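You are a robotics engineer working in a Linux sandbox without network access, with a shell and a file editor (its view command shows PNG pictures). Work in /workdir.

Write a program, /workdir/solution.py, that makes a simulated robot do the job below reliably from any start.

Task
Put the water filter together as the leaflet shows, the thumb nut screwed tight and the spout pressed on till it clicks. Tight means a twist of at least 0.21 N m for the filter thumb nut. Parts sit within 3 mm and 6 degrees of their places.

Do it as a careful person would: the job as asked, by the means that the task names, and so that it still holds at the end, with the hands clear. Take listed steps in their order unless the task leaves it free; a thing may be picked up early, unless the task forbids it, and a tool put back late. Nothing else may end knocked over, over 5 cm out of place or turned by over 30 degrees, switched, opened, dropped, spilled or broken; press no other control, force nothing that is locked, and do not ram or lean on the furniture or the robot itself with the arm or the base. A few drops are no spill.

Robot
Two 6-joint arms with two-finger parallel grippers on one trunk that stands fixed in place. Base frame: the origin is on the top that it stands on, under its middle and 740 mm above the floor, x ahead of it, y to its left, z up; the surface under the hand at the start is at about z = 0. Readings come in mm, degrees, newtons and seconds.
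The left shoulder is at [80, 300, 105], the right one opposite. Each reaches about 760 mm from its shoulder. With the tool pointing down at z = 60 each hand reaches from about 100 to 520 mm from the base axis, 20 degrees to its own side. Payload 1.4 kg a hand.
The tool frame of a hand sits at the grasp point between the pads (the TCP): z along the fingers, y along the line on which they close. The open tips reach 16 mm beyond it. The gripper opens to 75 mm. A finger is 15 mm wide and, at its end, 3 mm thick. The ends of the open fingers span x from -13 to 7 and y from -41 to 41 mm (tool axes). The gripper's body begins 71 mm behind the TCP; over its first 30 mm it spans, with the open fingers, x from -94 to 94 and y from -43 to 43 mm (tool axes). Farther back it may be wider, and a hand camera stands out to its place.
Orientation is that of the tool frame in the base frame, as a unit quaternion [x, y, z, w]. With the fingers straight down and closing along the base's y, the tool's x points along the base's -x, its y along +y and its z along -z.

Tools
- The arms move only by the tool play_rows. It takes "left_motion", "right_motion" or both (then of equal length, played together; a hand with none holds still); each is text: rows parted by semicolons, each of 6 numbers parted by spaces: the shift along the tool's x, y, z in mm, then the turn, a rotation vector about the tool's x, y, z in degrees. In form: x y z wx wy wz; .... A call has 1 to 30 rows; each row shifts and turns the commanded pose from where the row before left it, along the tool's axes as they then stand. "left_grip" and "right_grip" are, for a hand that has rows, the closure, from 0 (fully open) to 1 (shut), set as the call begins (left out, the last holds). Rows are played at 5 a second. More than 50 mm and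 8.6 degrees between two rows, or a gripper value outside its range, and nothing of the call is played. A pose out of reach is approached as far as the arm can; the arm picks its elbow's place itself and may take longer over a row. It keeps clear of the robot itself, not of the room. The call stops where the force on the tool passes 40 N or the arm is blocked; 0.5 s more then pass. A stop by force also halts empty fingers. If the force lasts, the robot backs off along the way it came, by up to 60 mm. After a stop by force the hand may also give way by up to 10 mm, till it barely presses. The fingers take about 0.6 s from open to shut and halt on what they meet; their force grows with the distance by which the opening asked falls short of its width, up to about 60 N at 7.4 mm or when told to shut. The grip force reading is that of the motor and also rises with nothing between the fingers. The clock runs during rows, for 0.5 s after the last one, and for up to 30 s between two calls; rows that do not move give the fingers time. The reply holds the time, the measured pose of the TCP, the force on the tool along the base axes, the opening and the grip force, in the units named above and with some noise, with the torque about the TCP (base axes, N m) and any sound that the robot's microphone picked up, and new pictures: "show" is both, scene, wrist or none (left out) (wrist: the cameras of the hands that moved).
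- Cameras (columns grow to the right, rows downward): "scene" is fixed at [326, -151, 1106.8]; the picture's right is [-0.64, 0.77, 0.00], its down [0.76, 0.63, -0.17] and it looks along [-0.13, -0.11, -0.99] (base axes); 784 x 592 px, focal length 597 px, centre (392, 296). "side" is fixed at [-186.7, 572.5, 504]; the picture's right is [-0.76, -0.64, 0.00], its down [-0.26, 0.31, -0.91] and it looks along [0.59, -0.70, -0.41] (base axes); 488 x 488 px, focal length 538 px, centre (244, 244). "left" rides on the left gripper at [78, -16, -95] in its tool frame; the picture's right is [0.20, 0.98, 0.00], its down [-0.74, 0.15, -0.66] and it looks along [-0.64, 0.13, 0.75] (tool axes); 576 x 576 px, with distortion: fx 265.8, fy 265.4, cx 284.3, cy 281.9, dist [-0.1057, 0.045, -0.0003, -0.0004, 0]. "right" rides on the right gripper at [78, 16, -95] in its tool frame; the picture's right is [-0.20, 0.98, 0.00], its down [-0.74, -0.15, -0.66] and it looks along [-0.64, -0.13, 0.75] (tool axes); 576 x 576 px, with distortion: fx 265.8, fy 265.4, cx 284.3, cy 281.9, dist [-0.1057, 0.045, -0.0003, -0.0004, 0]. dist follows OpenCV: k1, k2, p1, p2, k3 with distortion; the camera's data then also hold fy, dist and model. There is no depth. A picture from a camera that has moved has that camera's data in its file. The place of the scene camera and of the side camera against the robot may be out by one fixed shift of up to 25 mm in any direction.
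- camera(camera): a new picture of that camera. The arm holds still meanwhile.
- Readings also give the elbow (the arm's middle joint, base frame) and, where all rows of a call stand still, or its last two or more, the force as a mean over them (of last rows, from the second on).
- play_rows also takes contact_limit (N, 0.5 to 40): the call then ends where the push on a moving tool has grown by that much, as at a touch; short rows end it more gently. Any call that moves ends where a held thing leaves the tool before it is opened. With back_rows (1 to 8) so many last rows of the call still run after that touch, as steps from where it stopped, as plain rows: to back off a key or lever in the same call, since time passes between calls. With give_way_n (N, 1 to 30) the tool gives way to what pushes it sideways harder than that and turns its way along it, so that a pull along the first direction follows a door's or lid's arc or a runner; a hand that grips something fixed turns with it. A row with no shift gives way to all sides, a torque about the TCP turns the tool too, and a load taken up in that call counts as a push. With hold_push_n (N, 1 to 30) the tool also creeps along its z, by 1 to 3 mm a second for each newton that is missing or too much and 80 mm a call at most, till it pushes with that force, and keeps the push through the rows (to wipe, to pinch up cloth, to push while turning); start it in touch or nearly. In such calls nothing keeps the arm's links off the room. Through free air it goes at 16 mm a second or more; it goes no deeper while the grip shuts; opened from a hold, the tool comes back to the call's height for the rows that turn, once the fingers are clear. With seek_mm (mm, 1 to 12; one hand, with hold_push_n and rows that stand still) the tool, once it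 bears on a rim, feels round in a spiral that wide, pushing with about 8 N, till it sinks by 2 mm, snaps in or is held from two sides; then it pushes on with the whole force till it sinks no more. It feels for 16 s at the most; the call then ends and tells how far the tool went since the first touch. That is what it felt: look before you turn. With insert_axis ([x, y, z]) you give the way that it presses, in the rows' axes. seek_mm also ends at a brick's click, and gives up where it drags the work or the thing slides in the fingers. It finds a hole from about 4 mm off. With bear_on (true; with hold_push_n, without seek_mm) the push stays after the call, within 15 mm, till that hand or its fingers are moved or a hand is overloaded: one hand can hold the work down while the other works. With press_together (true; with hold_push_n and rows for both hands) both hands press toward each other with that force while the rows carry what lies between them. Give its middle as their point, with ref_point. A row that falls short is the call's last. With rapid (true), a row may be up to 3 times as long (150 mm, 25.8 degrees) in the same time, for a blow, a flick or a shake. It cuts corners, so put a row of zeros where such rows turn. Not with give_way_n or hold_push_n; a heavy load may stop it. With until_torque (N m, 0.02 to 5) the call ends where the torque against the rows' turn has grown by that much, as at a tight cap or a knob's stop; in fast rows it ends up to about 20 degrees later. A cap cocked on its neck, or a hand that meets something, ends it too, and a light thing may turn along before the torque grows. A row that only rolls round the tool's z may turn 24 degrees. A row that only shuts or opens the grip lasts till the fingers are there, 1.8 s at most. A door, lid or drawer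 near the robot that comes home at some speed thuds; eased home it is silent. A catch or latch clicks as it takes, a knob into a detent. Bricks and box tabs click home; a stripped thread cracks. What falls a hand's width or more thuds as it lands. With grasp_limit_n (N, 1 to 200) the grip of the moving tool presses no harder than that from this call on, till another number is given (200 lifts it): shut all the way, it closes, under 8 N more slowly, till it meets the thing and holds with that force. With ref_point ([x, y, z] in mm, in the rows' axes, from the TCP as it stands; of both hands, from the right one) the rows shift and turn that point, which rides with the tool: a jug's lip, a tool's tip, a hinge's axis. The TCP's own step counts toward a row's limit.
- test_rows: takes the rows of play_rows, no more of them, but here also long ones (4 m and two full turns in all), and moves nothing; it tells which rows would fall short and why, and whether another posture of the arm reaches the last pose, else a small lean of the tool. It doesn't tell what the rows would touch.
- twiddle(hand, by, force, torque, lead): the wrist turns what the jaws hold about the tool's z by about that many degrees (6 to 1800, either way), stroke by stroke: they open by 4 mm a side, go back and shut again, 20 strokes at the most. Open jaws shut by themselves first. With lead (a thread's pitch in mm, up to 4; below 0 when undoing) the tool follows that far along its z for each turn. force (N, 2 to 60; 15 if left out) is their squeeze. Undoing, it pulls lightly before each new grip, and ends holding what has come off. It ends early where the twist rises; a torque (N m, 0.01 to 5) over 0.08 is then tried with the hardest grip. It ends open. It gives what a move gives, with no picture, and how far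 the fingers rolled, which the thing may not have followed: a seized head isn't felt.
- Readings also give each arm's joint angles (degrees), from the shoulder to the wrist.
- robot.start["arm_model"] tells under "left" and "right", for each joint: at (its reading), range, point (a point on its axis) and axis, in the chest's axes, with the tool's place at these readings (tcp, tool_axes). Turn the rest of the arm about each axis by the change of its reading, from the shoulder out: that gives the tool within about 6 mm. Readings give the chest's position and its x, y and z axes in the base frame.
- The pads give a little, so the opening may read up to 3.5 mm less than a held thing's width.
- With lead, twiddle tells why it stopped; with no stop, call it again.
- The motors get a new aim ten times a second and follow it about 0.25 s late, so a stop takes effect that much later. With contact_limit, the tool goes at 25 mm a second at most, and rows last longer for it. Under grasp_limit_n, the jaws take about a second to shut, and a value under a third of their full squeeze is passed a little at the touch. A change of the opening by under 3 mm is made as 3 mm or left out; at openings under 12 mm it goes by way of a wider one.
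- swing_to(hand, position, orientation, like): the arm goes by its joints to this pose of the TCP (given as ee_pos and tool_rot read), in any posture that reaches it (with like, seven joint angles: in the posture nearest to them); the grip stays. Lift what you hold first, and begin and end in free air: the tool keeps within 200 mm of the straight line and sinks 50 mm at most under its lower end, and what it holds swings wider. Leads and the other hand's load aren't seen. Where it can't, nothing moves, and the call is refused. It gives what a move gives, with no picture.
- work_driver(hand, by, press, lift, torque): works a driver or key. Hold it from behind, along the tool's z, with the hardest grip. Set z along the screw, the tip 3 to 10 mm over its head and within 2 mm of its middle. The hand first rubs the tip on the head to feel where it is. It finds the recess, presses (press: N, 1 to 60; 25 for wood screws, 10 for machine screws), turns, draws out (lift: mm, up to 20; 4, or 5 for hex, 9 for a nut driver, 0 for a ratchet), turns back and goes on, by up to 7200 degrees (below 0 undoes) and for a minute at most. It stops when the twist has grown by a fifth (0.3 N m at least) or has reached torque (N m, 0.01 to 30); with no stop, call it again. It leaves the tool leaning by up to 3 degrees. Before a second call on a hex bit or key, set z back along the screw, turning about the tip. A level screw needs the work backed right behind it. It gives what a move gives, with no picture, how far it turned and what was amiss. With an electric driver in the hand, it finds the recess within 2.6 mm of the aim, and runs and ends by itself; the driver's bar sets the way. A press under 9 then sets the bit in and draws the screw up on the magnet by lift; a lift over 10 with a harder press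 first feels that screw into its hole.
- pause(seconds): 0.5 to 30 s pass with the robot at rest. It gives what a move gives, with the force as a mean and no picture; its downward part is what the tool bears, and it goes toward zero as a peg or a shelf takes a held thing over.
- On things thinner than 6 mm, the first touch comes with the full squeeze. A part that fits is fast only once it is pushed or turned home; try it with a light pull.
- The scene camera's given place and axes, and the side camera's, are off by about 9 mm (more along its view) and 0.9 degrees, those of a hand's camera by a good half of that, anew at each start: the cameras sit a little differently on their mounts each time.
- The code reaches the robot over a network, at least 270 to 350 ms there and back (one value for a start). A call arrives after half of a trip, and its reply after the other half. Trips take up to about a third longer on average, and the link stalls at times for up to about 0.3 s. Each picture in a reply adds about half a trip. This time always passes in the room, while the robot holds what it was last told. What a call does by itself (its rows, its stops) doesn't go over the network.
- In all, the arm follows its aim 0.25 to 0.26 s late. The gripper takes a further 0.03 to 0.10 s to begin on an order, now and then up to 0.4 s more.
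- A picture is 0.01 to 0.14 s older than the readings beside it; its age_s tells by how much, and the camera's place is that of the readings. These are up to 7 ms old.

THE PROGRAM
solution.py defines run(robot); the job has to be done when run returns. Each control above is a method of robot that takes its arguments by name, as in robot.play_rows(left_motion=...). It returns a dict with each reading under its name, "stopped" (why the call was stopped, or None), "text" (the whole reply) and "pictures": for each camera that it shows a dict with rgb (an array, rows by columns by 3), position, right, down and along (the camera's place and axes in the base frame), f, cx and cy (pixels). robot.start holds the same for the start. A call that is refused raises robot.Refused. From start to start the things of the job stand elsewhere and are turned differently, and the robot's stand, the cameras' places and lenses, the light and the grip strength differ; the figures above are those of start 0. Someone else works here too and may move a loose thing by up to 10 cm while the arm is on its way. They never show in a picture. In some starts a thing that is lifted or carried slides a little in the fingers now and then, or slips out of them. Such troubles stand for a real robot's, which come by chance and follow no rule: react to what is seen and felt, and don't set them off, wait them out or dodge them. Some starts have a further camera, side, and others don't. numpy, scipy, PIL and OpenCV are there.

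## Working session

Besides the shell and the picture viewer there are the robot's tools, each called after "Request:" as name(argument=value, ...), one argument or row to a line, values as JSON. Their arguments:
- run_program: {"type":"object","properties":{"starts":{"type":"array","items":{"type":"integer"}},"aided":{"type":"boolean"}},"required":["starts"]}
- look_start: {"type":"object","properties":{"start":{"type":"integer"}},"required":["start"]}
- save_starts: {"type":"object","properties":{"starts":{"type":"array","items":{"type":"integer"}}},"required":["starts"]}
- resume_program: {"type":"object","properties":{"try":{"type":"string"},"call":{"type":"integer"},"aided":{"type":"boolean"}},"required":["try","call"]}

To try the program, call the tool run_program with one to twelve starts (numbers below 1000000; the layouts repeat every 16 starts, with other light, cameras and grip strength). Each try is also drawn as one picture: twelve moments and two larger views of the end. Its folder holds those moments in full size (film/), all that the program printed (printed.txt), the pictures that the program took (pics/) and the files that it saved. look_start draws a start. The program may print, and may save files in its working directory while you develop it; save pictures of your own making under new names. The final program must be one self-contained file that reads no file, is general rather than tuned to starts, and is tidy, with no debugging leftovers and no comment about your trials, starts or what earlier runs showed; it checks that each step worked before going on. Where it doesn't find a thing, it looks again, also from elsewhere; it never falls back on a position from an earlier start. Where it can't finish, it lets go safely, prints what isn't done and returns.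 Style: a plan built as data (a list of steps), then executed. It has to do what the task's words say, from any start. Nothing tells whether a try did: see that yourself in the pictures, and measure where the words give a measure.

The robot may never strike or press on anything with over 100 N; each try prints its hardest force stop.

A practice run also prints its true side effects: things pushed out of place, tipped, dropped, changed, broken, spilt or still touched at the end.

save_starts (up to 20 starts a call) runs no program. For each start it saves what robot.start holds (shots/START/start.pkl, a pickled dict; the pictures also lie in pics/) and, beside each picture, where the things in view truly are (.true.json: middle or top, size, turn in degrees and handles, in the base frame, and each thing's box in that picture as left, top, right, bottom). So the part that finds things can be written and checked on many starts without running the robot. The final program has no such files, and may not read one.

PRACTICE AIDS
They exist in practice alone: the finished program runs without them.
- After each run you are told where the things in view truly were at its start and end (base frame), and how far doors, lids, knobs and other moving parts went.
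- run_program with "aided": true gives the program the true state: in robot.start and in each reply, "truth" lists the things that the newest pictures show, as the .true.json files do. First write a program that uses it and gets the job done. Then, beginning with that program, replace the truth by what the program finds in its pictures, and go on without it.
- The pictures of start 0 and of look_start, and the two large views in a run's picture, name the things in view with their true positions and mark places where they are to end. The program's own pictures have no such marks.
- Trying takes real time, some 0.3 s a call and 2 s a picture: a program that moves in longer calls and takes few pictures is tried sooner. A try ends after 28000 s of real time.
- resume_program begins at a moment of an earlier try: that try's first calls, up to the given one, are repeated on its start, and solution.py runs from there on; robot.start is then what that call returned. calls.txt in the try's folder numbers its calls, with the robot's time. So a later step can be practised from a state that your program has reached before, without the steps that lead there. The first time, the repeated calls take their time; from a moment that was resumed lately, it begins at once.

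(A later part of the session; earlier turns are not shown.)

```bash
cd /workdir && cat src/h_job.py
```

```text
# ---------------------------------------------------------------- holds

class Grip:
    """How a kind of part is held: `holds` are poses of the tool in the part's axes, best first."""

    def __init__(self, width, spare, force, holds):
        self.width, self.open, self.force, self.holds = width, min(width + spare, OPEN), force, holds


def pinch(axes, point, depth=11.0):
    """The tool's pose with a point between the pads, `depth` beyond the TCP."""
    return Pose(axes, np.asarray(point, float) - axes @ [(depth - 15.0) / 2.0, 0.0, depth])


def round_grip(width, force, z, leans, depth=11.0):
    return Grip(width, 16.0, force, [pinch(attitude(0.0, lean), [0.0, 0.0, z], depth) for lean in leans])


def ring_holds(leans, depth=13.0):
    return [pinch(turn(EY, -lean) @ attitude(yaw, 0.0), [-26.0, 0.0, 2.0], depth) for lean in leans for yaw in (90.0, -90.0)]


def spout_holds(leans, yaws=(0.0, 180.0), z=94.0):
    return [pinch(attitude(yaw, lean), [0.0, 0.0, z]) for lean in leans for yaw in yaws]


def grip_for(thing):
    return (FALLEN_GRIPS if thing.fallen else GRIPS)[thing.kind]


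GRIPS = {
    "ring": Grip(4.0, 9.0, 15.0, ring_holds((25.0, 33.0, 42.0))),
    "disc": round_grip(44.0, 36.0, 4.2, (16.0, 24.0, 32.0, 40.0), 13.5),
    "sleeve": round_grip(55.5, 15.0, 85.0, (34.0, 42.0, 26.0, 50.0)),
    "lid": round_grip(59.0, 40.0, 11.0, (14.0, 22.0, 30.0, 38.0)),
    "nut": round_grip(31.0, 40.0, 12.0, (12.0, 20.0, 28.0, 36.0)),
    "spout": Grip(7.4, 20.0, 45.0, spout_holds((18.0, 26.0, 34.0, 42.0))),
    **{name + " cartridge": round_grip(44.0, 30.0, 20.0, (16.0, 24.0, 32.0, 40.0)) for name in ("carbon", "resin", "mineral")},
}
SIDE_LEANS = (56.0, -48.0, 68.0, -62.0, 85.0, -80.0, 105.0, -105.0)
FALLEN_GRIPS = {
    **{kind: round_grip(grip.width, grip.force, 0.6 * SHAPES[kind].height, SIDE_LEANS) if SHAPES[kind].postures else grip
       for kind, grip in GRIPS.items()},
    "ring": Grip(4.0, 9.0, 15.0, ring_holds((25.0, 33.0)) + ring_holds((18.0, 6.0), 14.5)),
    "spout": Grip(7.4, 16.0, 45.0, spout_holds(SIDE_LEANS, (90.0, -90.0), 54.0)),
}
WIDE = ("ring", "sleeve")
ROD_TOP, ROD_SHOULDER = 164.0, 134.0
NIPPLE_TOP, SPOUT_SEAT = 39.0, 26.0
NUT_START, NUT_SEAT = 159.3, 152.0
SLACKS = {"sleeve": 4.0, "lid": 4.0, "nut": 3.4, "spout": 4.0}
TWIST = 0.31
PROBES = ((0.0, 0.0), (0.0, 0.0), (1.6, 0.0), (1.6, 180.0), (1.6, 90.0), (1.6, -90.0), (3.2, 0.0), (3.2, 180.0))


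# ---------------------------------------------------------------- the job

class Job:
    """The steps of the work. Each checks its result and raises Trouble where that is wanting."""

    def __init__(self, cell):
        self.cell = cell
        self.base = next(thing for thing in cell.unseen + cell.things if thing.kind == "base")
        self.arm, self.source, self.taken, self.setbacks = cell.arms[0], None, None, 0
        self.fitted, self.idle_twists, self.shunned = [], [], []

    def part(self, kind):
        """The next part of a kind, searched for if need be."""
        loose = [thing for thing in self.cell.all(kind) if thing not in self.fitted]
        loose.sort(key=lambda thing: thing.standing() * (1e4 * (thing.parent is None) + 1e4 * thing.doubted
                                                         + np.linalg.norm(thing.pose.origin - self.base.pose.origin)))
        thing = (loose + [thing for thing in self.cell.unseen if thing.kind == kind])[0]
        self.cell.hunt(thing)
        self.cell.hunt(self.base)
        return thing

    # -- choosing

    def spins(self, arm, hold, poses):
        """(cost, poses) for a round part turned about its axis; at best the hand leans outward, or comes from above."""
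        toward = poses[0].axes[:, 2] if poses[0].toppled() else poses[0].origin - arm.stand
        yaw = bearing(toward) - bearing(hold.axes[:, 2])
        return [(abs(aside) / 30.0, [pose * Pose(righted(pose.axes).T @ turn(EZ, yaw + aside)) for pose in poses])
                for aside in sorted(np.arange(-120.0, 121.0, 10.0), key=abs)]

    def sources(self, thing, pose, arm, hold):
        return [(0.0, [pose])] if thing.shape.turned else self.spins(arm, hold, [pose])

    def targets(self, thing, arm, hold):
        if thing.kind == "spout":
            return [(abs(off) / 60.0, [self.base.pose * Pose(turn(EZ, off), [NIPPLE, 0.0, z]) for z in (NIPPLE_TOP + 20.0, SPOUT_SEAT)])
                    for off in sorted(np.arange(-170.0, 181.0, 10.0), key=abs)]
        return self.spins(arm, hold, [self.base.pose * Pose(None, z * EZ) for z in (ROD_TOP + 20.0, ROD_TOP - 8.0)])

    def stance(self, thing, arm, hold, options):
        """The merit of the best of some (cost, poses of a part) for a hold, and its first pose."""
        cell, grip, best = self.cell, grip_for(thing), (-np.inf, None)
        for cost, poses in options:
            if best[0] > 8.0 - cost:
                break
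            merit = min(8.0, *(cell.ease(arm, pose * hold) for pose in poses))
            if merit > -3.0:
                merit = min(merit, 4.0 + 8.0 * min(cell.clearance(arm, pose * hold, gap, [thing])
                                                   for pose in poses for gap in (grip.open, grip.width)))
            if any(np.linalg.norm((poses[0] * hold).minus(pose)) < 20.0 for pose in self.shunned):
                merit = min(merit, 1.0)
            best = max(best, (merit - cost * (merit > 0.0) * min(merit, 8.0) / 8.0, poses[0]), key=lambda pair: pair[0])
        return best

    def choose(self, thing, start, end=None):
        """The best (merit, arm, tool's pose in the part's axes) to take a part from a pose to another, or to its pin."""
        choices = []
        for arm, (rank, hold) in product(self.cell.arms, enumerate(grip_for(thing).holds)):
            merit, pose = self.stance(thing, arm, hold, self.sources(thing, start, arm, hold))
            if merit > -3.0:
                options = self.sources(thing, end, arm, hold) if end else self.targets(thing, arm, hold)
                merit = min(merit, self.stance(thing, arm, hold, options)[0])
            choices.append((merit * (1.0 - (merit > 0.0) * min(rank, 8) / 16.0), arm, start.inverse() * pose * hold))
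        note("choose", thing.kind, np.array([c[0] for c in choices]))
        return max(choices, key=lambda choice: choice[0])

    def spots(self, thing):
        """Free poses on and between the trays in which a part could be set down as it lies, nearest first."""
        cell, middle = self.cell, thing.middle()
        sides = sorted(tray.pose.origin[1] for tray in cell.all("tray"))
        places = cell.places(thing, np.mgrid[220.0:341.0:40.0, sides[0]:sides[1] + 1.0:40.0, :1.0].reshape(3, -1).T)
        balls = thing_balls(thing)
        foot = Pose(None, at_height(middle, np.min(balls[:, 2] - balls[:, 3]) - 1.0))
        for place, yaw in product(sorted(places, key=lambda place: np.linalg.norm(place - middle)),
                                  (0.0, 60.0, -60.0, 120.0, -120.0, 180.0) if thing.pose.toppled() else (0.0,)):
            move = Pose(turn(EZ, yaw), place) * foot.inverse()
            if all(np.min(room_to(other, move(balls[:, :3])) - balls[:, 3]) > 25.0 * (other.kind not in ("tray", "ribs"))
                   for other in cell.things if other is not thing):
                yield move * thing.pose

    # -- picking

    def balk(self, pose, why):
        """Give up a grasp; the next attempt prefers another pose of the tool."""
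        self.shunned.append(pose)
        raise Mishap(why)

    def approach(self, thing, arm, grasp):
        """Bring the open fingers round a part by sight."""
        cell, self.arm = self.cell, arm
        top = np.max(thing.pose(thing.shape.pieces[:, :3])[:, 2])
        clear = top - (thing.pose * grasp)([0.0, 0.0, 16.0])[2]
        for lift, move in ((clear + 45.0, cell.travel), (clear + 8.0, Arm.glide)):
            goal = thing.pose * grasp
            move(arm, cell.raised(arm, goal, goal.origin[2] + lift), grip=grip_for(thing).open)
            cell.look(arm)
            if not thing.found and not thing.parent and not thing.doubted:
                cell.look(arm)
            shifted, turned = np.linalg.norm((thing.pose * grasp).minus(goal).reshape(2, 3), axis=1)
            if thing.doubted or self.base.doubted and thing.parent or shifted > 12.0 or turned > 15.0:
                self.balk(goal, "the %s does not show where it was" % thing.kind)
        goal = thing.pose * grasp
        arm.settle(goal, TIPS, 1.7, 0.8 if thing.pose.toppled() else 6.0)
        note("at", arm.pose.minus(goal))
        if np.linalg.norm(arm.pose(TIPS) - goal(TIPS)) > 8.0:
            self.balk(goal, "something keeps the fingers from the %s" % thing.kind)

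    def seize(self, thing, grasp):
        """Shut the fingers; they centre the part and square it up between them."""
        arm, grip = self.arm, grip_for(thing)
        arm.grip(0.0, rows=8, grasp_limit_n=grip.force)
        note("gap", arm.gap)
        if not max(grip.width - 5.0, 0.8) < arm.gap < grip.width + 3.5:
            if not thing.parent:
                self.lose(thing)
            self.balk(arm.pose, "the fingers did not get the %s" % thing.kind)
        self.source, self.taken, self.setbacks = thing.pose, arm.pose, 0
        pinched = thing.pose(grasp(TIPS))
        centred = pinched - arm.pose.inverse()(pinched)[1] * arm.pose.axes[:, 1]
        yaw = arm.pose.minus(thing.pose * grasp)[5] * (thing.shape.turned or thing.pose.toppled())
        thing.put(Pose(turn(EZ, yaw), centred) * Pose(None, -pinched) * thing.pose, np.zeros(6), arm)
        thing.loosen([0.7, 0.4, 0.6, 1.0, 1.0, 1.0] if thing.kind in FAINT else [1.0, 0.6, 0.8, 2.0, 3.0, 2.0], TIPS)
        arm.held = thing

    def take(self, thing, arm, grasp):
        self.approach(thing, arm, grasp)
        self.seize(thing, grasp)
        arm.heard = arm.other.heard = ""
        if not self.threaded(thing):
            self.cell.rise(arm, arm.pose.origin[2] + 45.0)
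        self.watch()
        note("in hand", thing.local.minus(grasp.inverse()), np.degrees(thing.pose.axes[:2, 2]))

    def pick(self, thing):
        """Take a part so that it can be fitted; where no hand can do that, first lay it elsewhere."""
        for last in (False, False, True):
            if (thing.kind == "spout" or thing.fallen) and not thing.parent:
                for swing in (55.0, -55.0):
                    self.cell.inspect(thing.middle(), swing)
                self.cell.hunt(thing)
            merit, arm, grasp = self.choose(thing, thing.pose)
            if last or merit > (0.0 if thing.fallen else -3.0) or thing.parent or not self.relay(thing):
                break
            self.cell.hunt(thing)
        if merit < -3.0:
            raise Trouble("no hand can get at the %s" % thing.kind)
        self.take(thing, arm, grasp)

    def relay(self, thing):
        """Move a part to where a hand can take it to its pin; tell whether there was such a place."""
        for spot in self.spots(thing):
            merit, arm, grasp = self.choose(thing, thing.pose, spot)
            if merit > 0.0 and self.choose(thing, spot)[0] > 2.5:
                self.take(thing, arm, grasp)
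                hold = thing.local.inverse()
                self.set_down(self.stance(thing, arm, hold, self.sources(thing, spot, arm, hold))[1] * hold)
                return True
        return False

    def holding(self):
        return self.arm.held and self.arm.gap > max(grip_for(self.arm.held).width - 9.0, 0.8)

    def askew(self):
        """Whether the held part has swung far round between the pads."""
        thing = self.arm.held
        swung = self.source.inverse() * self.taken * thing.local
        return swung.axes[2, 2] < np.cos(np.radians(45.0 if thing.kind == "spout" else 15.0))

    def watch(self):
        """Look, allowing for the held part to have moved in the fingers; tell whether it shows."""
        arm, thing = self.arm, self.arm.held
        thing.loosen(np.array([0.5, 0.2, 0.5, 0.4, 1.5, 0.4]) * (0.4 if thing.kind in FAINT else 1.0), TIPS)
        held, view = thing.local, self.cell.look(arm)
        if not self.holding():
            raise Mishap("the %s has slipped out" % thing.kind)
        if not thing.found or thing.match < 0.7:
            self.seek_in_hand(view, held)
        if self.askew():
            raise Mishap("the %s has turned in the fingers" % thing.kind)
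        return thing.found

    def slid_pose(self, view, held, angles, rates):
        """The likeliest pose of a part that has moved between the pads from where it was `held`.

        `rates` are the costs of a millimetre down, of one across, and of any swing at all.
        """
        arm, thing, offers = self.arm, self.arm.held, []
        down = unit(arm.pose.axes[2] * [-1.0, 0.0, -1.0])
        slides = np.mgrid[-12:max(13.0, 0.22 * thing.shape.height):1.5, -12:13:1.5].reshape(2, -1).T
        for angle in angles:
            swung = Pose(turn(EY, angle), TIPS) * Pose(None, -TIPS) * held
            axes, origins = arm.pose.axes @ swung.axes, arm.pose(swung.origin + slides @ [down, np.cross(down, EY)])
            costs = np.linalg.norm(slides * rates[:2], axis=1) + rates[2] * (angle != 0.0) + 0.001 * abs(angle)
            scores = likeness([view], thing.shape, axes, origins, 0.4, 108 if thing.kind in FAINT else 72) - costs
            offers.append((scores.max(), Pose(axes, origins[np.argmax(scores)])))
        return max(offers, key=lambda offer: offer[0])[1]

    def seek_in_hand(self, view, held):
        """Search for the held part where it may have moved to in the fingers; keep that place if it fits much better."""
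        arm, thing, belief = self.arm, self.arm.held, self.cell.belief
        before, cover, found, match = thing.local, belief.cover.copy(), thing.found, thing.match
        angles = np.arange(-15.0, 16.0, 5.0) if found else np.arange(-75.0, 76.0, 5.0)
        rates, swing = ((0.002, 0.015, 0.045), 1.0) if thing.kind in FAINT else ((0.004, 0.004, 0.0), 3.0)
        thing.put(self.slid_pose(view, held, angles, rates), [1.5, 0.6, 1.5, 1.2, swing, 1.2], arm)
        absorb(belief, view, [thing], self.cell.things)
        note("slid?", thing.found, "%.2f -> %.2f" % (match, thing.match), thing.local.minus(before))
        needed = max(0.72, match + 0.25) if thing.kind in FAINT else max(0.62, match + 0.1)
        if thing.match < needed + 0.002 * np.linalg.norm(thing.local.minus(before)[3:]):
            thing.local, belief.cover, thing.found = before, cover, found

    # -- placing

    def axis(self, thing):
        """Where on the base a part goes, and the height of the pin that it goes onto."""
        return (NIPPLE, NIPPLE_TOP) if thing.kind == "spout" else (0.0, ROD_TOP)

    def offset(self, thing):
        """A part's place, measured from the foot of its pin in the base's axes."""
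        return self.base.pose.inverse()(thing.pose.origin) - self.axis(thing)[0] * EX

    def astride(self, thing):
        return np.linalg.norm(self.offset(thing)[:2])
< truncated lines 278-391 >
...g.local(middle))
        self.set_down(goal)

    def return_sleeve(self):
        """Stand the sleeve down again: once it has moved in the fingers it shows too faintly to be led by sight."""
        arm = self.arm
        self.lift_off()
        pose = self.slid_pose(self.cell.look(arm), arm.held.local, np.arange(-45.0, 46.0, 3.0), (0.001, 0.001, 0.0))
        arm.held.put(pose, np.ones(6), arm)
        note("sleeve is", (self.source.inverse() * self.taken * arm.held.local).minus(Pose()))
        self.put_back()

    def set_down(self, goal):
        cell, arm = self.cell, self.arm
        cell.travel(arm, cell.raised(arm, goal, goal.origin[2] + 45.0))
        arm.glide(goal, 8.0, free=0.0)
        self.lose(self.let_go())
        cell.rise(arm)

    def lift_off(self):
        """Raise the held part clear of its pin, if it is near that."""
        thing = self.arm.held
        if self.astride(thing) < 40.0:
            bottom = thing.pose(thing.shape.pieces[:, :3])[:, 2].min()
            self.cell.rise(self.arm, self.arm.pose.origin[2] + self.axis(thing)[1] + 20.0 - bottom)

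    def sleeved(self, swing):
        """Look whether the sleeve is on: it mirrors the white base, so the black cartridge looks pale behind it."""
        self.cell.hunt(self.base)
        view = self.cell.inspect(self.base.pose(70.0 * EZ), swing, self.arm)
        if not view or not self.base.found:
            return False
        front = bearing(view.eye.origin - self.base.pose.origin)
        side = np.array([22.0 * heading(front + a) + z * EZ for a in range(-40, 41, 10) for z in (-6.0, 0.0, 6.0, 11.0)])
        black, white = (view.brightness(self.cell.all(name + " cartridge")[0].middle() + side) for name in ("carbon", "mineral"))
        note("veil %.2f" % (black / white), view.eye.origin - self.base.pose.origin)
        return black > 0.64 * white

    def seated(self, thing, seat):
        """Look whether a part lies at its height on its pin, and not caught above it."""
        cell, arm, (x, top) = self.cell, self.arm, self.axis(thing)
        self.expect(thing, seat)
        cell.rise(arm, 210.0)
        views = [cell.look(arm)]
        if thing.kind == "sleeve" and not any(map(self.sleeved, (0.0, 50.0, -50.0))):
            self.lose(thing)
            raise Mishap("the sleeve is not round the cartridges")
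        for swing, hand in ((50.0, arm), (-50.0, arm), (0.0, arm.other)):
            if not thing.found:
                cell.hunt(self.base)
                views += filter(None, [cell.inspect(thing.middle(), swing, hand)])
        note("seat", thing.found, "%.2f" % thing.match, self.offset(thing))
        if not thing.found:
            play = 3.0 if thing.kind in WIDE else 0.7
            places = self.base.pose(np.mgrid[-2:3, -2:3, seat:top + 2.0].reshape(3, -1).T * [play, play, 1.0] + x * EX)
            scores = likeness(views, thing.shape, thing.pose.axes, places, 0.0, 90)
            note("scan", scores.max(), self.base.pose.inverse()(places[np.argmax(scores)]))
            if scores.max() < 0.3:
                self.lose(thing)
                raise Mishap("the %s is not on its pin" % thing.kind)
            thing.put(Pose(thing.pose.axes, places[np.argmax(scores)]), [1.0, 1.0, 1.0, 2.0, 2.0, 2.0 * thing.shape.turned], self.base)
        return abs(self.offset(thing)[2] - seat) < 3.0 and self.astride(thing) < 3.5

    # -- the steps

    def survey(self):
        cell = self.cell
        for arm in cell.arms:
            cell.rise(arm)
            cell.park(arm)
        cell.overview()
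        for thing in [thing for thing in cell.things + cell.unseen if thing.kind in ON_TABLE]:
            cell.hunt(thing)
        for tray in cell.all("tray"):
            matches = [tray.match for swing in (0.0, 60.0, -60.0) if cell.inspect(tray.pose.origin, swing)]
            if not tray.confirmed or max(matches, default=0.0) < 0.72:
                tray.doubt()
                raise Mishap("a tray does not show from close by")
        for thing in list(cell.unseen):
            cell.hunt(thing)
        cell.inspect(self.base.pose([20.0, 0.0, 40.0]))

    def thread(self, kind, seat):
        """Put a part onto its pin and see it down to its seat."""
        thing = self.arm.held or self.part(kind)
        if thing.parent is not self.base or not self.seated(thing, seat):
            if not self.arm.held:
                self.pick(thing)
            slack = SLACKS.get(kind, 6.0)
            if not self.threaded(thing):
                self.carry()
                self.enter(max(self.axis(thing)[1] - 9.0, seat - 2.0), slack)
            end = seat + 3.0 if kind in ("nut", "spout") else self.lowest(seat + 1.0)
            for z in (ROD_SHOULDER - 10.0, end) if end < ROD_SHOULDER - 14.0 else (end,):
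                self.slide(z, slack)
            if not self.seated(self.let_go(), seat):
                raise Mishap("the %s does not sit in its place" % kind)
        self.fitted.append(thing)

    def on_nut(self, arm, lean, angle):
        nut = self.cell.all("nut")[0]
        return pinch(attitude(bearing(self.base.pose.origin - arm.stand) + angle, lean), self.base.pose([0.0, 0.0, nut.local.origin[2] + 12.0]))

    def sweep(self):
        """The arm, its lean, and the angles between which it can turn the nut."""
        self.cell.hunt(self.base)
        choices = []
        for arm, lean in product(self.cell.arms, (12.0, 17.0, 23.0, 30.0, 38.0, 46.0)):
            ends = [next((a for a in sense * np.arange(0.0, 100.0, 4.0) if self.cell.ease(arm, self.on_nut(arm, lean, a + 4.0 * sense)) < 3.0),
                         sense * 100.0) for sense in (1.0, -1.0)]
            choices.append((ends[0] - ends[1] - 2.0 * lean, arm, lean, *ends))
        _, arm, lean, high, low = max(choices, key=lambda choice: choice[0])
        if high - low < 40.0:
            raise Trouble("no hand can turn the nut")
        return arm, lean, high, low

    def wind_back(self, arm, lean, angle):
        """Take the open fingers round the nut to an angle, and centre them on it by sight."""
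        nut, grip = self.cell.all("nut")[0], GRIPS["nut"]
        if arm is self.arm and np.linalg.norm(arm.pose(TIPS) - nut.pose([0.0, 0.0, 12.0])) < 9.0:
            now = wrap(bearing(-arm.pose.axes[:, 0]) - bearing(self.base.pose.origin - arm.stand))
            angles = np.r_[np.linspace(now, angle, int(abs(angle - now) / 17.0) + 2)[1:-1], angle - 5.0, angle - 1.5, angle]
            arm.follow([arm.aim(self.on_nut(arm, lean, a)) for a in angles], rapid=True, free=0.0)
        else:
            self.approach(nut, arm, nut.pose.inverse() * self.on_nut(arm, lean, angle))
        nut.loosen([0.1, 0.1, 0.5, 0.1, 0.1, 0.0])
        self.base.loosen(lying(0.8, 2.0))
        self.cell.look(arm)
        miss = np.linalg.norm(arm.pose(TIPS) - self.on_nut(arm, lean, angle)(TIPS))
        note("nut", nut.found, nut.local.origin, "miss %.1f" % miss, "base", self.base.pose.origin[:2], "%.1f" % bearing(self.base.pose.axes[:, 0]))
        if self.base.doubted or miss > (grip.open - grip.width) / 2.0:
            raise Mishap("the nut is not between the fingers")
        if miss > 1.2:
            arm.glide(arm.trimmed(self.on_nut(arm, lean, angle), TIPS))

    def wind(self, arm, lean, angles, push, **options):
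        """Turn the gripped nut through some angles, bearing down on it; gives the twist that is read."""
        whole = arm.follow([arm.bearing_down(arm.aim(self.on_nut(arm, lean, a)), push) for a in angles], rest=2, free=0.0, **options)
        note("wind", "%.0f" % angles[-1], "T %.2f" % arm.torque[2], "F", arm.force, "gap", arm.gap, "off", self.base.pose.inverse()(arm.pose(TIPS)))
        if arm.gap < GRIPS["nut"].width - 6.0:
            raise Mishap("the nut has left the fingers")
        return arm.torque[2] if whole else np.inf

    def idle(self):
        """The twist that is read while the nut runs free: the wrist's own friction."""
        return np.median(self.idle_twists or [0.1])

    def run_down(self):
        """Turn the nut with a light grip, stroke by stroke, till it is about to bear on the lid."""
        nut = self.cell.all("nut")[0]
        if nut.parent is not self.base:
            self.thread("nut", NUT_START)
        elif not nut.found and not self.seated(nut, nut.local.origin[2]):
            raise Mishap("the nut is not where it was on the rod")
        arm, lean, high, low = self.sweep()
        note("sweep", arm.name, lean, high, low)
        angles = np.linspace(high, low, int((high - low) / 15.0) + 2)[1:]
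        for _ in range(int(4000.0 / (high - low))):
            self.wind_back(arm, lean, high)
            left = nut.local.origin[2] - NUT_SEAT
            if left < 1.2:
                return
            twist = self.wind(arm, lean, angles, 1.5, wait=3, grip=0.0, grasp_limit_n=12.0, rapid=True, until_torque=0.25)
            arm.grip(GRIPS["nut"].open, rows=2)
            if left < 2.5 and twist > self.idle() + 0.1:
                return
            self.idle_twists.append(min(twist, 0.2))
        raise Trouble("the nut does not go down")

    def tighten(self):
        """Turn the nut on in small steps till the twist is well over what is asked; bearing down keeps the base still."""
        (arm, lean, high, low), push = self.sweep(), 12.0
        for _ in range(int(1000.0 / (high - low)) + 1):
            self.wind_back(arm, lean, high)
            arm.grip(0.0, grasp_limit_n=45.0)
            angle, twist, stiff = high, 0.0, 0.0
            while angle > low + 6.0 and twist < TWIST and stiff < 60.0:
                step = min(24.0 if twist < 0.15 and angle < high else 12.0, angle - low)
                angle -= step
                twist = self.wind(arm, lean, angle + step * np.array([0.6, 0.2, 0.0]), push) - self.idle()
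                stiff = stiff + step if twist >= 0.15 else 0.0
            self.wind(arm, lean, [angle + 1.0], 0.0)
            arm.grip(GRIPS["nut"].open)
            if twist >= TWIST or stiff >= 60.0 and twist >= TWIST - 0.04:
                print("The thumb nut is tight: %.2f N m." % twist)
                self.cell.rise(arm)
                return
            push = min(push + 5.0 * (stiff >= 60.0), 22.0)
        raise Trouble("the nut does not get tight")

    def aim_spout(self):
        """Turn the spout on its nipple till a look shows it pointing about outward; end holding it there."""
        cell, spout = self.cell, self.cell.all("spout")[0]
        holds, turns = spout_holds((12.0, 6.0, 18.0, 26.0)), ((1.0, 0.0), (0.6, 4.0), (0.3, 5.0))
        for _ in range(7):
            cell.hunt(self.base)
            yaw, choices = bearing(spout.local.axes[:, 0]), []
            for arm, (rank, hold), (share, cost) in product(cell.arms, enumerate(holds), turns):
                poses = [self.base.pose * Pose(turn(EZ, yaw * (1.0 - k)), spout.local.origin) for k in (0.0, share / 2.0, share)]
                merit = self.stance(spout, arm, hold, [(0.0, poses)])[0]
                if merit > -3.0:
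                    choices.append((min(merit, 5.0) - 0.3 * rank * (merit > 0.0) - cost, arm, hold, share))
            if not choices:
                break
            merit, arm, hold, share = max(choices, key=lambda choice: choice[0])
            note("spout yaw %.1f" % yaw, arm.name, share, merit, bearing(hold.axes[:, 2]), np.degrees(np.arccos(-hold.axes[2, 2])))
            self.approach(spout, arm, hold)
            self.seize(spout, hold)
            self.watch()
            for _ in range(2):
                self.turn_spout(yaw * (1.0 - share))
            if share == 1.0 and abs(yaw) < 12.0:
                return
            if not self.seated(self.let_go(), SPOUT_SEAT + 1.0):
                raise Mishap("the spout has come off its nipple")
        raise Trouble("the spout cannot be turned outward")

    def turn_spout(self, yaw):
        arm, spout = self.arm, self.arm.held
        pose = self.base.pose.inverse() * spout.pose
        now = bearing(pose.axes[:, 0])
        if abs(now - yaw) > 1.2:
            yaws = np.r_[np.linspace(now, yaw, int(abs(now - yaw) / 5.0) + 2)[1:], yaw]
            arm.follow([arm.aim(self.over(pose.origin[2], axes=self.base.pose.axes @ turn(EZ, a))) for a in yaws], free=0.0)
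            self.base.loosen(lying(0.5, 0.7))
            self.watch()
        note("turned", self.offset(spout), "%.1f" % bearing((self.base.pose.inverse() * spout.pose).axes[:, 0]), np.degrees(spout.pose.axes[:2, 2]), arm.force)

    def clicked(self):
        return any("snap" in arm.heard for arm in self.cell.arms)

    def press_spout(self):
        """Press the spout down harder and harder till it clicks, and see that it points outward."""
        spout = self.cell.all("spout")[0]
        if self.arm.held:
            self.expect(self.let_go(), SPOUT_SEAT + 1.0)
        if spout.parent is not self.base:
            self.thread("spout", SPOUT_SEAT + 1.0)
        if not self.clicked():
            self.aim_spout()
            arm = self.arm
            rest = arm.q + arm.bias
            for force in np.arange(8.0, 45.0, 5.0):
                if not self.clicked() and arm.force[2] < 33.0:
                    arm.send(arm.spaced([arm.bearing_down(rest, force)]) + [arm.bearing_down(rest, force)] * 3)
                    note("press", force, arm.force, arm.torque, self.offset(spout), arm.heard)
            arm.send(arm.spaced([rest]) + [rest])
            self.let_go()
        if not self.seated(spout, SPOUT_SEAT) or not self.clicked():
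            raise Mishap("the spout has not clicked home")
        note("spout", spout.found, self.offset(spout), bearing(spout.local.axes[:, 0]))
        if abs(bearing(spout.local.axes[:, 0])) > 6.0:
            raise Trouble("the spout does not point outward")

    def withdraw(self):
        for arm in self.cell.arms:
            self.cell.park(arm)

    # -- when things go wrong

    def regroup(self):
        """Get the hand into free air after a mishap; a part that is held badly or has failed often is set down."""
        arm, thing = self.arm, self.arm.held
        self.setbacks += 1
        if thing and not self.holding():
            arm.held = None
            if self.astride(thing) < 20.0:
                self.expect(thing, self.offset(thing)[2])
            else:
                self.lose(thing)
        if not arm.held:
            arm.grip(min(arm.gap + 16.0, OPEN))
            self.cell.rise(arm)
            arm.grip(OPEN, rows=2)
        elif self.askew() or self.setbacks > 2 and not self.threaded(thing):
            self.put_back()
        elif not self.threaded(thing):
            self.lift_off()
            self.cell.rise(arm)

    def leave_off(self):
        """Let go safely and take the hands out of the way."""
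        if self.holding() and not self.threaded(self.arm.held):
            self.put_back()
        self.arm.grip(min(self.arm.gap + 16.0, OPEN))
        self.arm.held = None
        self.cell.rise(self.arm)
        self.withdraw()
```

```bash
cd /workdir && sed -n 265,400p src/h_job.py
```

```text
    # -- placing

    def axis(self, thing):
        """Where on the base a part goes, and the height of the pin that it goes onto."""
        return (NIPPLE, NIPPLE_TOP) if thing.kind == "spout" else (0.0, ROD_TOP)

    def offset(self, thing):
        """A part's place, measured from the foot of its pin in the base's axes."""
        return self.base.pose.inverse()(thing.pose.origin) - self.axis(thing)[0] * EX

    def astride(self, thing):
        return np.linalg.norm(self.offset(thing)[:2])

    def threaded(self, thing):
        return (self.offset(thing)[2] < self.axis(thing)[1] - 2.0 and thing.pose.axes[2, 2] > np.cos(np.radians(14.0))
                and self.astride(thing) < (20.0 if thing.kind in WIDE else 6.0))

    def over(self, z, aside=0.0, axes=None):
        """The tool's pose with the held part upright on its pin's axis, its foot at a height."""
        thing = self.arm.held
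        place = self.base.pose([self.axis(thing)[0], 0.0, z]) + aside
        return Pose(righted(thing.pose.axes) if axes is None else axes, place) * thing.local.inverse()

    def lower(self, z, aside=0.0, **options):
        """Take the held part along its pin's axis; tell how far above that height it has stayed."""
        arm = self.arm
        arm.glide(arm.trimmed(self.over(z, aside), arm.held.local.origin), 8.0, **options)
        note_offset(self, arm, z)
        return self.offset(arm.held)[2] - z

    def carry(self):
        """Bring the held part over its pin, following the base if it has moved; if the hand hides it, look from aside."""
        cell, arm, thing, checked = self.cell, self.arm, self.arm.held, False
        for _ in range(4):
            cell.hunt(self.base)
            hold = thing.local.inverse()
            merit, pose = self.stance(thing, arm, hold, self.targets(thing, arm, hold))
            if merit < -3.0:
                self.put_back()
                raise Mishap("the %s cannot be fitted as it is held" % thing.kind)
            cell.travel(arm, pose * hold)
            self.watch()
            if (self.base.found or checked and not self.base.doubted) and self.astride(thing) < 12.0:
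                return
            if not self.base.found and not self.base.doubted:
                checked = cell.inspect(self.base.pose([20.0, 0.0, 40.0]), 0.0, arm) and self.base.found
        raise Mishap("the base does not show under the %s" % thing.kind)

    def enter(self, z, slack):
        """Centre the held part over its pin, lower it to a height, and see that it has gone on."""
        arm, thing, top = self.arm, self.arm.held, self.axis(self.arm.held)[1]
        self.lower(top + 8.0)
        seen = self.watch()
        if self.base.doubted or self.astride(thing) > 8.0:
            raise Mishap("the %s is no longer over its place" % thing.kind)
        if self.astride(thing) > 0.7 or self.offset(thing)[2] > top + 9.0:
            arm.settle(self.over(top + 5.0), thing.local.origin, [0.9, 0.9, 4.0])
            note_offset(self, arm, "settled")
        down = self.slide(z, slack)
        if seen > self.watch() and thing.kind not in FAINT and not arm.dazzled():
            self.put_back()
            raise Mishap("the %s no longer shows in the fingers" % thing.kind)
        if down and self.threaded(thing):
            return
        if thing.kind == "nut" and thing.fallen:
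            self.put_back()
            thing.pointing = -thing.pointing
            raise Mishap("the nut does not go on with this end first")
        self.lift_off()
        raise Mishap("the %s has missed its pin" % thing.kind)

    def slide(self, z, slack):
        """Lower the held part to within `slack` of a height, centring it where it catches; tell whether it got there."""
        thing = self.arm.held
        sight = bearing(thing.pose.origin - self.arm.camera.pose.origin)
        for k, (far, way) in enumerate(PROBES):
            if k > 1 and thing.kind == "sleeve" and self.offset(thing)[2] > 60.0:
                self.return_sleeve()
                raise Mishap("the sleeve does not go over the cartridges")
            if k:
                self.lower(self.offset(thing)[2] + 6.0)
                self.watch()
            if z > self.offset(thing)[2] or self.lower(z, far * heading(sight + way), free=slack + 1.0) < slack:
                return True
        return False

    def lowest(self, seat):
        """The least height to which the hand can take the held part without meeting anything."""
        cell, arm, thing = self.cell, self.arm, self.arm.held
        for z in np.arange(seat, ROD_TOP - 9.0, 1.5):
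            pose = self.over(z)
            if cell.ease(arm, pose) > 1.0 and cell.clearance(arm, pose, grip_for(thing).open, [thing]) > 2.0:
                return z
        return max(seat, ROD_TOP - 9.0)

    def let_go(self):
        arm, thing = self.arm, self.arm.held
        arm.grip(grip_for(thing).open)
        arm.held = None
        return thing

    def expect(self, thing, z):
        """Take a part just let go to rest on its pin at a height; draw the fingers out from under a spout's arch."""
        play = 1.5 if thing.kind in WIDE else 0.5
        pose = Pose(righted(thing.pose.axes), self.base.pose([self.axis(thing)[0], 0.0, z]))
        tilt = 2.0 if thing.kind == "spout" else 0.7
        thing.put(pose, [play, play, 1.0, tilt, tilt, 2.0 * thing.shape.turned], self.base)
        hooked, thing.fallen = thing.fallen and thing.kind == "spout", False
        if hooked:
            self.arm.glide(self.arm.pose * Pose(None, -22.0 * EZ), 8.0)

    def lose(self, thing):
        """Take a part to have fallen somewhere near."""
        thing.pointing = at_height(thing.pose.axes[:, 2], 0.0)
        thing.put(Pose(righted(thing.pose.axes), at_height(thing.middle(), 0.0)), lying(15.0))
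        thing.fallen, thing.home, thing.stray = True, thing.pose.origin, 250.0
        thing.doubt()
        self.fitted = [other for other in self.fitted if other is not thing]

    def put_back(self):
        """Set the held part down where it was taken from."""
        cell, arm, thing = self.cell, self.arm, self.arm.held
        self.lift_off()
        goal, middle = self.source * thing.local.inverse(), thing.shape.height / 2.0 * EZ
        if cell.ease(arm, goal) < 0.0 or self.askew() and thing.shape.height < 50.0:
            goal = Pose(self.taken.axes, self.source(middle) - self.taken.axes @ thing.local(middle))
        self.set_down(goal)

    def return_sleeve(self):
        """Stand the sleeve down again: once it has moved in the fingers it shows too faintly to be led by sight."""
        arm = self.arm
        self.lift_off()
        pose = self.slid_pose(self.cell.look(arm), arm.held.local, np.arange(-45.0, 46.0, 3.0), (0.001, 0.001, 0.0))
        arm.held.put(pose, np.ones(6), arm)
        note("sleeve is", (self.source.inverse() * self.taken * arm.held.local).minus(Pose()))
```

```bash
cd /workdir && cat src/f_arm.py src/i_plan.py; cat mk.sh xf.py
```

```text
# ---------------------------------------------------------------- arms

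class Trouble(Exception):
    """A step cannot be done."""


class Mishap(Trouble):
    """A step went wrong in a way that a new attempt may put right."""


class Arm:
    """One arm: where its hand truly is, and how to lead its joints through their friction."""

    BAND = np.array([0.48, 0.38, 1.07, 1.2, 0.8, 0.8])
    BAND_PER_LOAD = np.array([0.0, 0.14, 0.0, 0.0, 1.6, 0.0])
    SAG = np.array([0.0, 0.07, 0.22, 0.28, 0.48, 0.0])
    LASH = np.array([0.18, 0.05, 0.03, 0.06, 0.2, 0.05])
    SLACK = np.array([0.07, 0.04, 0.04, 0.08, 0.1, 0.1])
    STIFFNESS = np.array([80.0, 80.0, 80.0, 30.0, 30.0, 30.0])

    def __init__(self, robot, belief, name):
        self.robot, self.belief, self.name = robot, belief, name
        self.side = 1 if name == "left" else -1
        self.stand = np.round(robot.start["chest position"]) + [60.0, 300.0 * self.side, 0.0]
        self.foot = Frame(belief, Pose(turn(EY, -0.6), self.stand), [8.0, 4.0, 2.0, 0.35, 0.7, 0.05])
        self.errors = np.array([np.zeros(6), self.SAG, self.LASH, np.zeros(6)])
        belief.join(self, np.r_[0.6, 0.8, 1.2, 2.0, 1.8, 2.8, 0.4 * self.SAG, 0.5 * self.LASH, self.SLACK])
        self.bias, self.drag, self.lean = np.zeros((3, 6))
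        self.doubt = np.diag(np.repeat([0.0, 0.3, 0.15], 6) ** 2)
        self.restart(robot.start, 0.2)
        mount = self.read_pose.inverse() * told_pose(robot.start["pictures"][name])
        self.camera = Frame(belief, mount, [4.5, 3.5, 5.0, 0.35, 0.35, 0.35], self)
        self.fingers = Thing(belief, "fingers", Pose(), np.zeros(6), self, finger_shape(OPEN, self.side))
        self.held, self.other, self.parked, self.heard = None, None, False, ""
        self.finger_looks, self.glare = 0, 0.0

    def dazzled(self):
        """Whether its camera is so overexposed that white things hardly show."""
        return self.glare > 0.2

    # -- the true pose

    def shift(self, step):
        self.errors += step.reshape(4, 6)
        self.links = None

    def terms(self, q, lean):
        """What each row of `errors` is multiplied by: offset, sag, backlash and slack."""
        return np.array([np.ones(6), Kinematics.loads(q), -lean, np.ones(6)])

    def angles(self):
        return self.q + np.sum(self.errors * self.terms(self.q, self.lean), 0)

    def linkage(self):
        if self.links is None:
            self.links = Kinematics.linkage(self.angles())
        return self.links

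    @property
    def pose(self):
        return self.foot.pose * self.linkage()[2]

    def jacobian(self):
        points, axes, tool = self.linkage()
        turned = self.foot.pose.axes
        joints = np.vstack([turned @ np.radians(np.cross(axes, tool.origin - points)).T, turned @ axes.T])
        result = levered(self.foot.jacobian(), turned @ tool.origin)
        result[:, self.slots] = np.hstack([joints * term for term in self.terms(self.q, self.lean)])
        return result

    def aim(self, pose):
        """The motor angles at which the tool truly has this pose."""
        links = Kinematics.inverse(self.foot.pose.inverse() * pose)
        return links - np.sum(self.errors * self.terms(links, np.zeros(6)), 0)

    def reached(self, q):
        """The true pose of the tool at these motor angles."""
        return self.foot.pose * Kinematics.forward(q + np.sum(self.errors * self.terms(q, np.zeros(6)), 0))

    def trimmed(self, goal, point, tilt=0.8, yaw=6.0):
        """A pose close to the goal that asks no joint for a step too small to free it.

        `point` is the spot of the tool that matters most; `tilt` and `yaw` are the degrees
        that count as much as a third of a millimetre there.
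        """
        want, have = Kinematics.inverse(self.foot.pose.inverse() * goal), self.angles()
        points, axes, tool = Kinematics.linkage(want)
        effect = np.vstack([np.radians(np.cross(axes, tool(point) - points)).T * 3.0, axes.T / [[tilt], [tilt], [yaw]]])
        choices = []
        for moving in map(np.array, product((False, True), repeat=6)):
            miss = have - want
            miss[moving] = np.linalg.lstsq(effect[:, moving], -effect[:, ~moving] @ miss[~moving], rcond=None)[0]
            if np.all(np.abs(want + miss - have)[moving] > 0.3):
                choices.append((np.sum((effect @ miss) ** 2) + np.sum((0.15 * effect[:, moving]) ** 2), want + miss))
        return self.foot.pose * Kinematics.forward(min(choices, key=lambda choice: choice[0])[1])

    # -- driving

    def read(self, reply):
        self.reply = dict(reply, pictures=dict(reply.get("pictures") or {}))
        self.read_pose = Pose(Rotation.from_quat(reply[self.name + "_tool_rot"]).as_matrix(), reply[self.name + "_ee_pos"])
        self.gap = reply[self.name + "_finger_gap"]
        self.force = np.array(reply[self.name + "_ft_force"], float)
        self.torque = np.array(reply[self.name + "_torque"], float)
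        self.q = Kinematics.inverse(Pose(self.read_pose.axes, self.read_pose.origin - self.stand))
        self.links = None

    def moved(self, reply):
        """Take in the reply to a call that may have moved the arm."""
        before = self.q
        self.read(reply)
        self.heard += str(reply.get("heard", ""))
        travel = self.q - before
        self.lean = np.clip(self.lean + travel / 0.25, -1.0, 1.0)
        keep = np.exp(-np.abs(travel) / 6.0 - 0.03)
        self.errors[3] *= keep
        self.belief.loosen(self.slots[18:], self.SLACK * np.sqrt(1 - keep ** 2), keep)

    def send(self, commands, grip=None, **options):
        """Play a list of commanded joint angles as rows; tell whether all were played."""
        poses = [Kinematics.forward(q) for q in [self.command] + list(commands)]
        steps = [a.inverse() * b for a, b in zip(poses, poses[1:])]
        options[self.name + "_motion"] = "; ".join(
            " ".join("%.3f" % v for v in np.r_[step.origin, rotvec(step.axes)]) for step in steps)
        if grip is not None:
            options[self.name + "_grip"] = float(np.clip(1.0 - grip / OPEN, 0.0, 1.0))
        self.moved(self.robot.play_rows(**options))
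        moving, self.command = np.any(commands[-1] != self.command), np.array(commands[-1])
        stop = self.reply["stopped"] or next((value for key, value in self.reply.items() if "out of reach" in key), None)
        if stop:
            for arm in (self, self.other):
                arm.restart(self.reply, 0.6)
            if "short by 0.0 mm" in str(stop):
                self.command = Kinematics.inverse(Pose(self.read_pose.axes, poses[-1].origin))
            if "until_torque" not in options and (moving or self.reply["stopped"]):
                raise Mishap("the %s arm was stopped (%s)" % (self.name, stop))
        return not stop

    def restart(self, reply, spread):
        """Take the commanded pose to be the measured one, give or take some degrees a joint."""
        self.read(reply)
        self.command, twists = self.q.copy(), Kinematics.twists(self.q)
        self.doubt[:6] = self.doubt[:, :6] = 0.0
        self.doubt[:6, :6] = twists @ twists.T * spread ** 2

    def band(self, q):
        """By how much a command has to lead each joint to move it against its friction."""
        return self.BAND + self.BAND_PER_LOAD * np.abs(Kinematics.loads(q)) + self.drag

    def learn(self, sense, stuck, travel):
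        """Update the commanded pose, and the joints' bias and drag, from those last led in `sense`."""
        drift = np.r_[np.zeros(6), 3.0, 10.0, 10.0, 10.0, 3.0, 3.0, np.ones(6)] * 1e-4
        self.doubt += np.diag(drift) * min(travel + 3.0, 25.0)
        rows = np.c_[np.linalg.inv(Kinematics.twists(self.q)), np.eye(6), np.diag(sense)][sense != 0.0]
        miss = (self.command - self.q - self.bias - sense * (self.band(self.q) + 0.15 * stuck))[sense != 0.0]
        scatter = rows @ self.doubt @ rows.T
        gain = self.doubt @ rows.T @ np.linalg.inv(scatter + np.diag(0.04 + 0.01 * miss ** 2 / (0.04 + np.diag(scatter))))
        twist, bias, drag = (gain @ miss).reshape(3, 6)
        self.doubt -= gain @ rows @ self.doubt
        self.command = Kinematics.inverse(Pose().nudged(-twist) * Kinematics.forward(self.command))
        self.bias, self.drag = self.bias + bias, np.clip(self.drag + drag, -0.6 * self.BAND, 1.5 * self.BAND)

    def follow(self, path, wait=0, rest=3, free=np.inf, **options):
        """Take the joints through a list of angles, leading each by its dead band.

        The bands are learnt from moves that end within `free` mm, and so have met nothing.
        """
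        start = self.q.copy()
        commands, sense, run = [], np.zeros(6), np.zeros(6)
        last = start - self.errors[2] * self.lean
        for q in path:
            moving = np.abs(q - last) > 0.08
            now = np.where(moving, np.sign(q - last), sense)
            run = np.where(now == sense, run, 0.0) + np.abs(q - last) * moving
            sense, last = now, np.where(moving, q, last)
            lead = np.where(sense, q + sense * (self.band(q) + self.errors[2]), start)
            commands.append(np.clip(lead + self.bias, Kinematics.LOW + 0.3, Kinematics.HIGH - 0.3))
        pace = 2.8 if options.get("rapid") else 1.0
        commands = [self.command] * wait + self.spaced(commands, pace) + [commands[-1]] * rest
        whole, self.parked = True, False
        while whole and commands:
            count = len(commands) if len(commands) <= 30 else 26
            whole, commands = self.send(commands[:count], **options), commands[count:]
        if whole and np.linalg.norm(self.reached(path[-1])(TIPS) - self.pose(TIPS)) < free:
            self.learn(sense * (run > 0.2), np.abs(self.q - start) < 0.1, np.abs(self.q - start).max())
        return whole

    def spaced(self, commands, pace=1.0):
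        """The same commands with further ones between them, so that no row is too long."""
        result, last = [], self.command
        for q in commands:
            step = Kinematics.forward(q).minus(Kinematics.forward(last))
            count = int(max(np.linalg.norm(step[:3]) / 42.0, np.linalg.norm(step[3:]) / 7.5, np.abs(q - last).max() / 9.0) / pace) + 1
            result += [last + (q - last) * (k + 1) / count for k in range(count)]
            last = q
        return result

    def line(self, start, end, speed):
        """Joint angles along a straight line, a set for each row, slowing down toward the end."""
        step = end.minus(start)
        count = int(max(np.linalg.norm(step[:3]) / speed, np.linalg.norm(step[3:]) / 6.0)) + 1
        shares = [(k + 1) / count for k in range(count - 1)] + [1 - 0.35 / count, 1 - 0.1 / count, 1.0]
        return [self.aim(start.nudged(step * share)) for share in shares]

    def glide(self, pose, speed=20.0, **options):
        if Kinematics.margin(self.aim(pose)) < -3.0:
            raise Mishap("the %s arm does not reach far enough" % self.name)
        return self.follow(self.line(self.pose, pose, speed), **options)

    def settle(self, goal, point, within, yaw=6.0):
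        """Bring a point of the tool to its place in a pose, correcting what a first move leaves over."""
        for _ in range(3):
            self.glide(self.trimmed(goal, point, yaw=yaw), 8.0, free=8.0)
            if np.linalg.norm((self.pose(point) - goal(point)) / within) < 1.0:
                break

    def grip(self, width, rows=5, **options):
        return self.send([self.command] * rows, grip=width, **options)

    def bearing_down(self, q, force):
        """The motor angles that press the fingertips straight down with a force, against something at `q`."""
        points, axes, tool = Kinematics.linkage(q)
        levers = np.cross(axes, tool(TIPS) - points)[:, 2] / 1000.0
        return q - np.degrees(force * levers / self.STIFFNESS)

    def balls(self, pose):
        """The arm with its tool at a pose, as balls (x, y, z, radius) in the room."""
        joints = self.foot.pose(Kinematics.linkage(self.aim(pose))[0][[0, 2, 3]])
        links = np.vstack([np.linspace(joints[0], joints[1], 5), np.linspace(joints[1], joints[2], 6)])
        hand = hand_balls(self.gap, self.side)[::3]
        return np.vstack([np.c_[links, np.full(len(links), 50.0)], np.c_[pose(hand[:, :3]), hand[:, 3] + 10.0]])


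# ---------------------------------------------------------------- the plan

PLAN = [
    ("find the parts", Job.survey, ()),
    ("fit the seal ring", Job.thread, ("ring", 22.0)),
    ("fit the first strainer disc", Job.thread, ("disc", 22.0)),
    ("fit the carbon cartridge", Job.thread, ("carbon cartridge", 29.0)),
    ("fit the second strainer disc", Job.thread, ("disc", 59.0)),
    ("fit the resin cartridge", Job.thread, ("resin cartridge", 66.0)),
    ("fit the third strainer disc", Job.thread, ("disc", 96.0)),
    ("fit the mineral cartridge", Job.thread, ("mineral cartridge", 103.0)),
    ("fit the sleeve", Job.thread, ("sleeve", 26.0)),
    ("fit the lid", Job.thread, ("lid", 136.0)),
    ("set the thumb nut on the rod", Job.thread, ("nut", NUT_START)),
    ("run the thumb nut down", Job.run_down, ()),
    ("screw the thumb nut tight", Job.tighten, ()),
    ("set the spout on its nipple", Job.thread, ("spout", SPOUT_SEAT + 1.0)),
    ("press the spout on", Job.press_spout, ()),
    ("take the hands clear", Job.withdraw, ()),
]
ATTEMPTS = 10


def carry_out(job, label, action, arguments):
    """Do one step, starting it anew after a mishap."""
    for attempt in range(ATTEMPTS):
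        try:
            if attempt:
                job.regroup()
            return action(job, *arguments)
        except Mishap as mishap:
            print("%s: %s" % (label, mishap))
    raise Trouble("it went wrong %d times" % ATTEMPTS)


def run(robot):
    job = Job(Cell(robot))
    for done, step in enumerate(PLAN):
        try:
            carry_out(job, *step)
        except (Trouble, robot.Refused) as trouble:
            print("Stopped: %s. Not done: %s." % (trouble, "; ".join(label for label, _, _ in PLAN[done:])))
            with suppress(Trouble, robot.Refused):
                job.leave_off()
            return
    print("The water filter is assembled.")


#!/bin/bash
cd /workdir && cat src/*.py dbg.py $1 > solution.py && python3 -c "import ast;ast.parse(open('solution.py').read())"


LOAD,FROM,UPTO=None,0,16
def run(robot):
    robot=Spy(robot)
    job=load(LOAD,robot) if LOAD else Job(Cell(robot))
    t0=time.process_time()
    for k in range(FROM,UPTO):
        log('== step',k,PLAN[k][0],'call',DBG['calls'],'t %.0f'%(DBG.get('last') or {}).get('time',0),'cpu %.0f'%(time.process_time()-t0))
        try:
            carry_out(job,*PLAN[k])
        except (Trouble,robot.Refused) as e:
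            print('STOPPED',k,repr(e)); save(job,'fail')
            with suppress(Trouble,robot.Refused): job.leave_off()
            return
        if k==0: report(job.cell)
        save(job,'p%d'%k)
    print('DONE t %.0f'%DBG['last']['time'])
```

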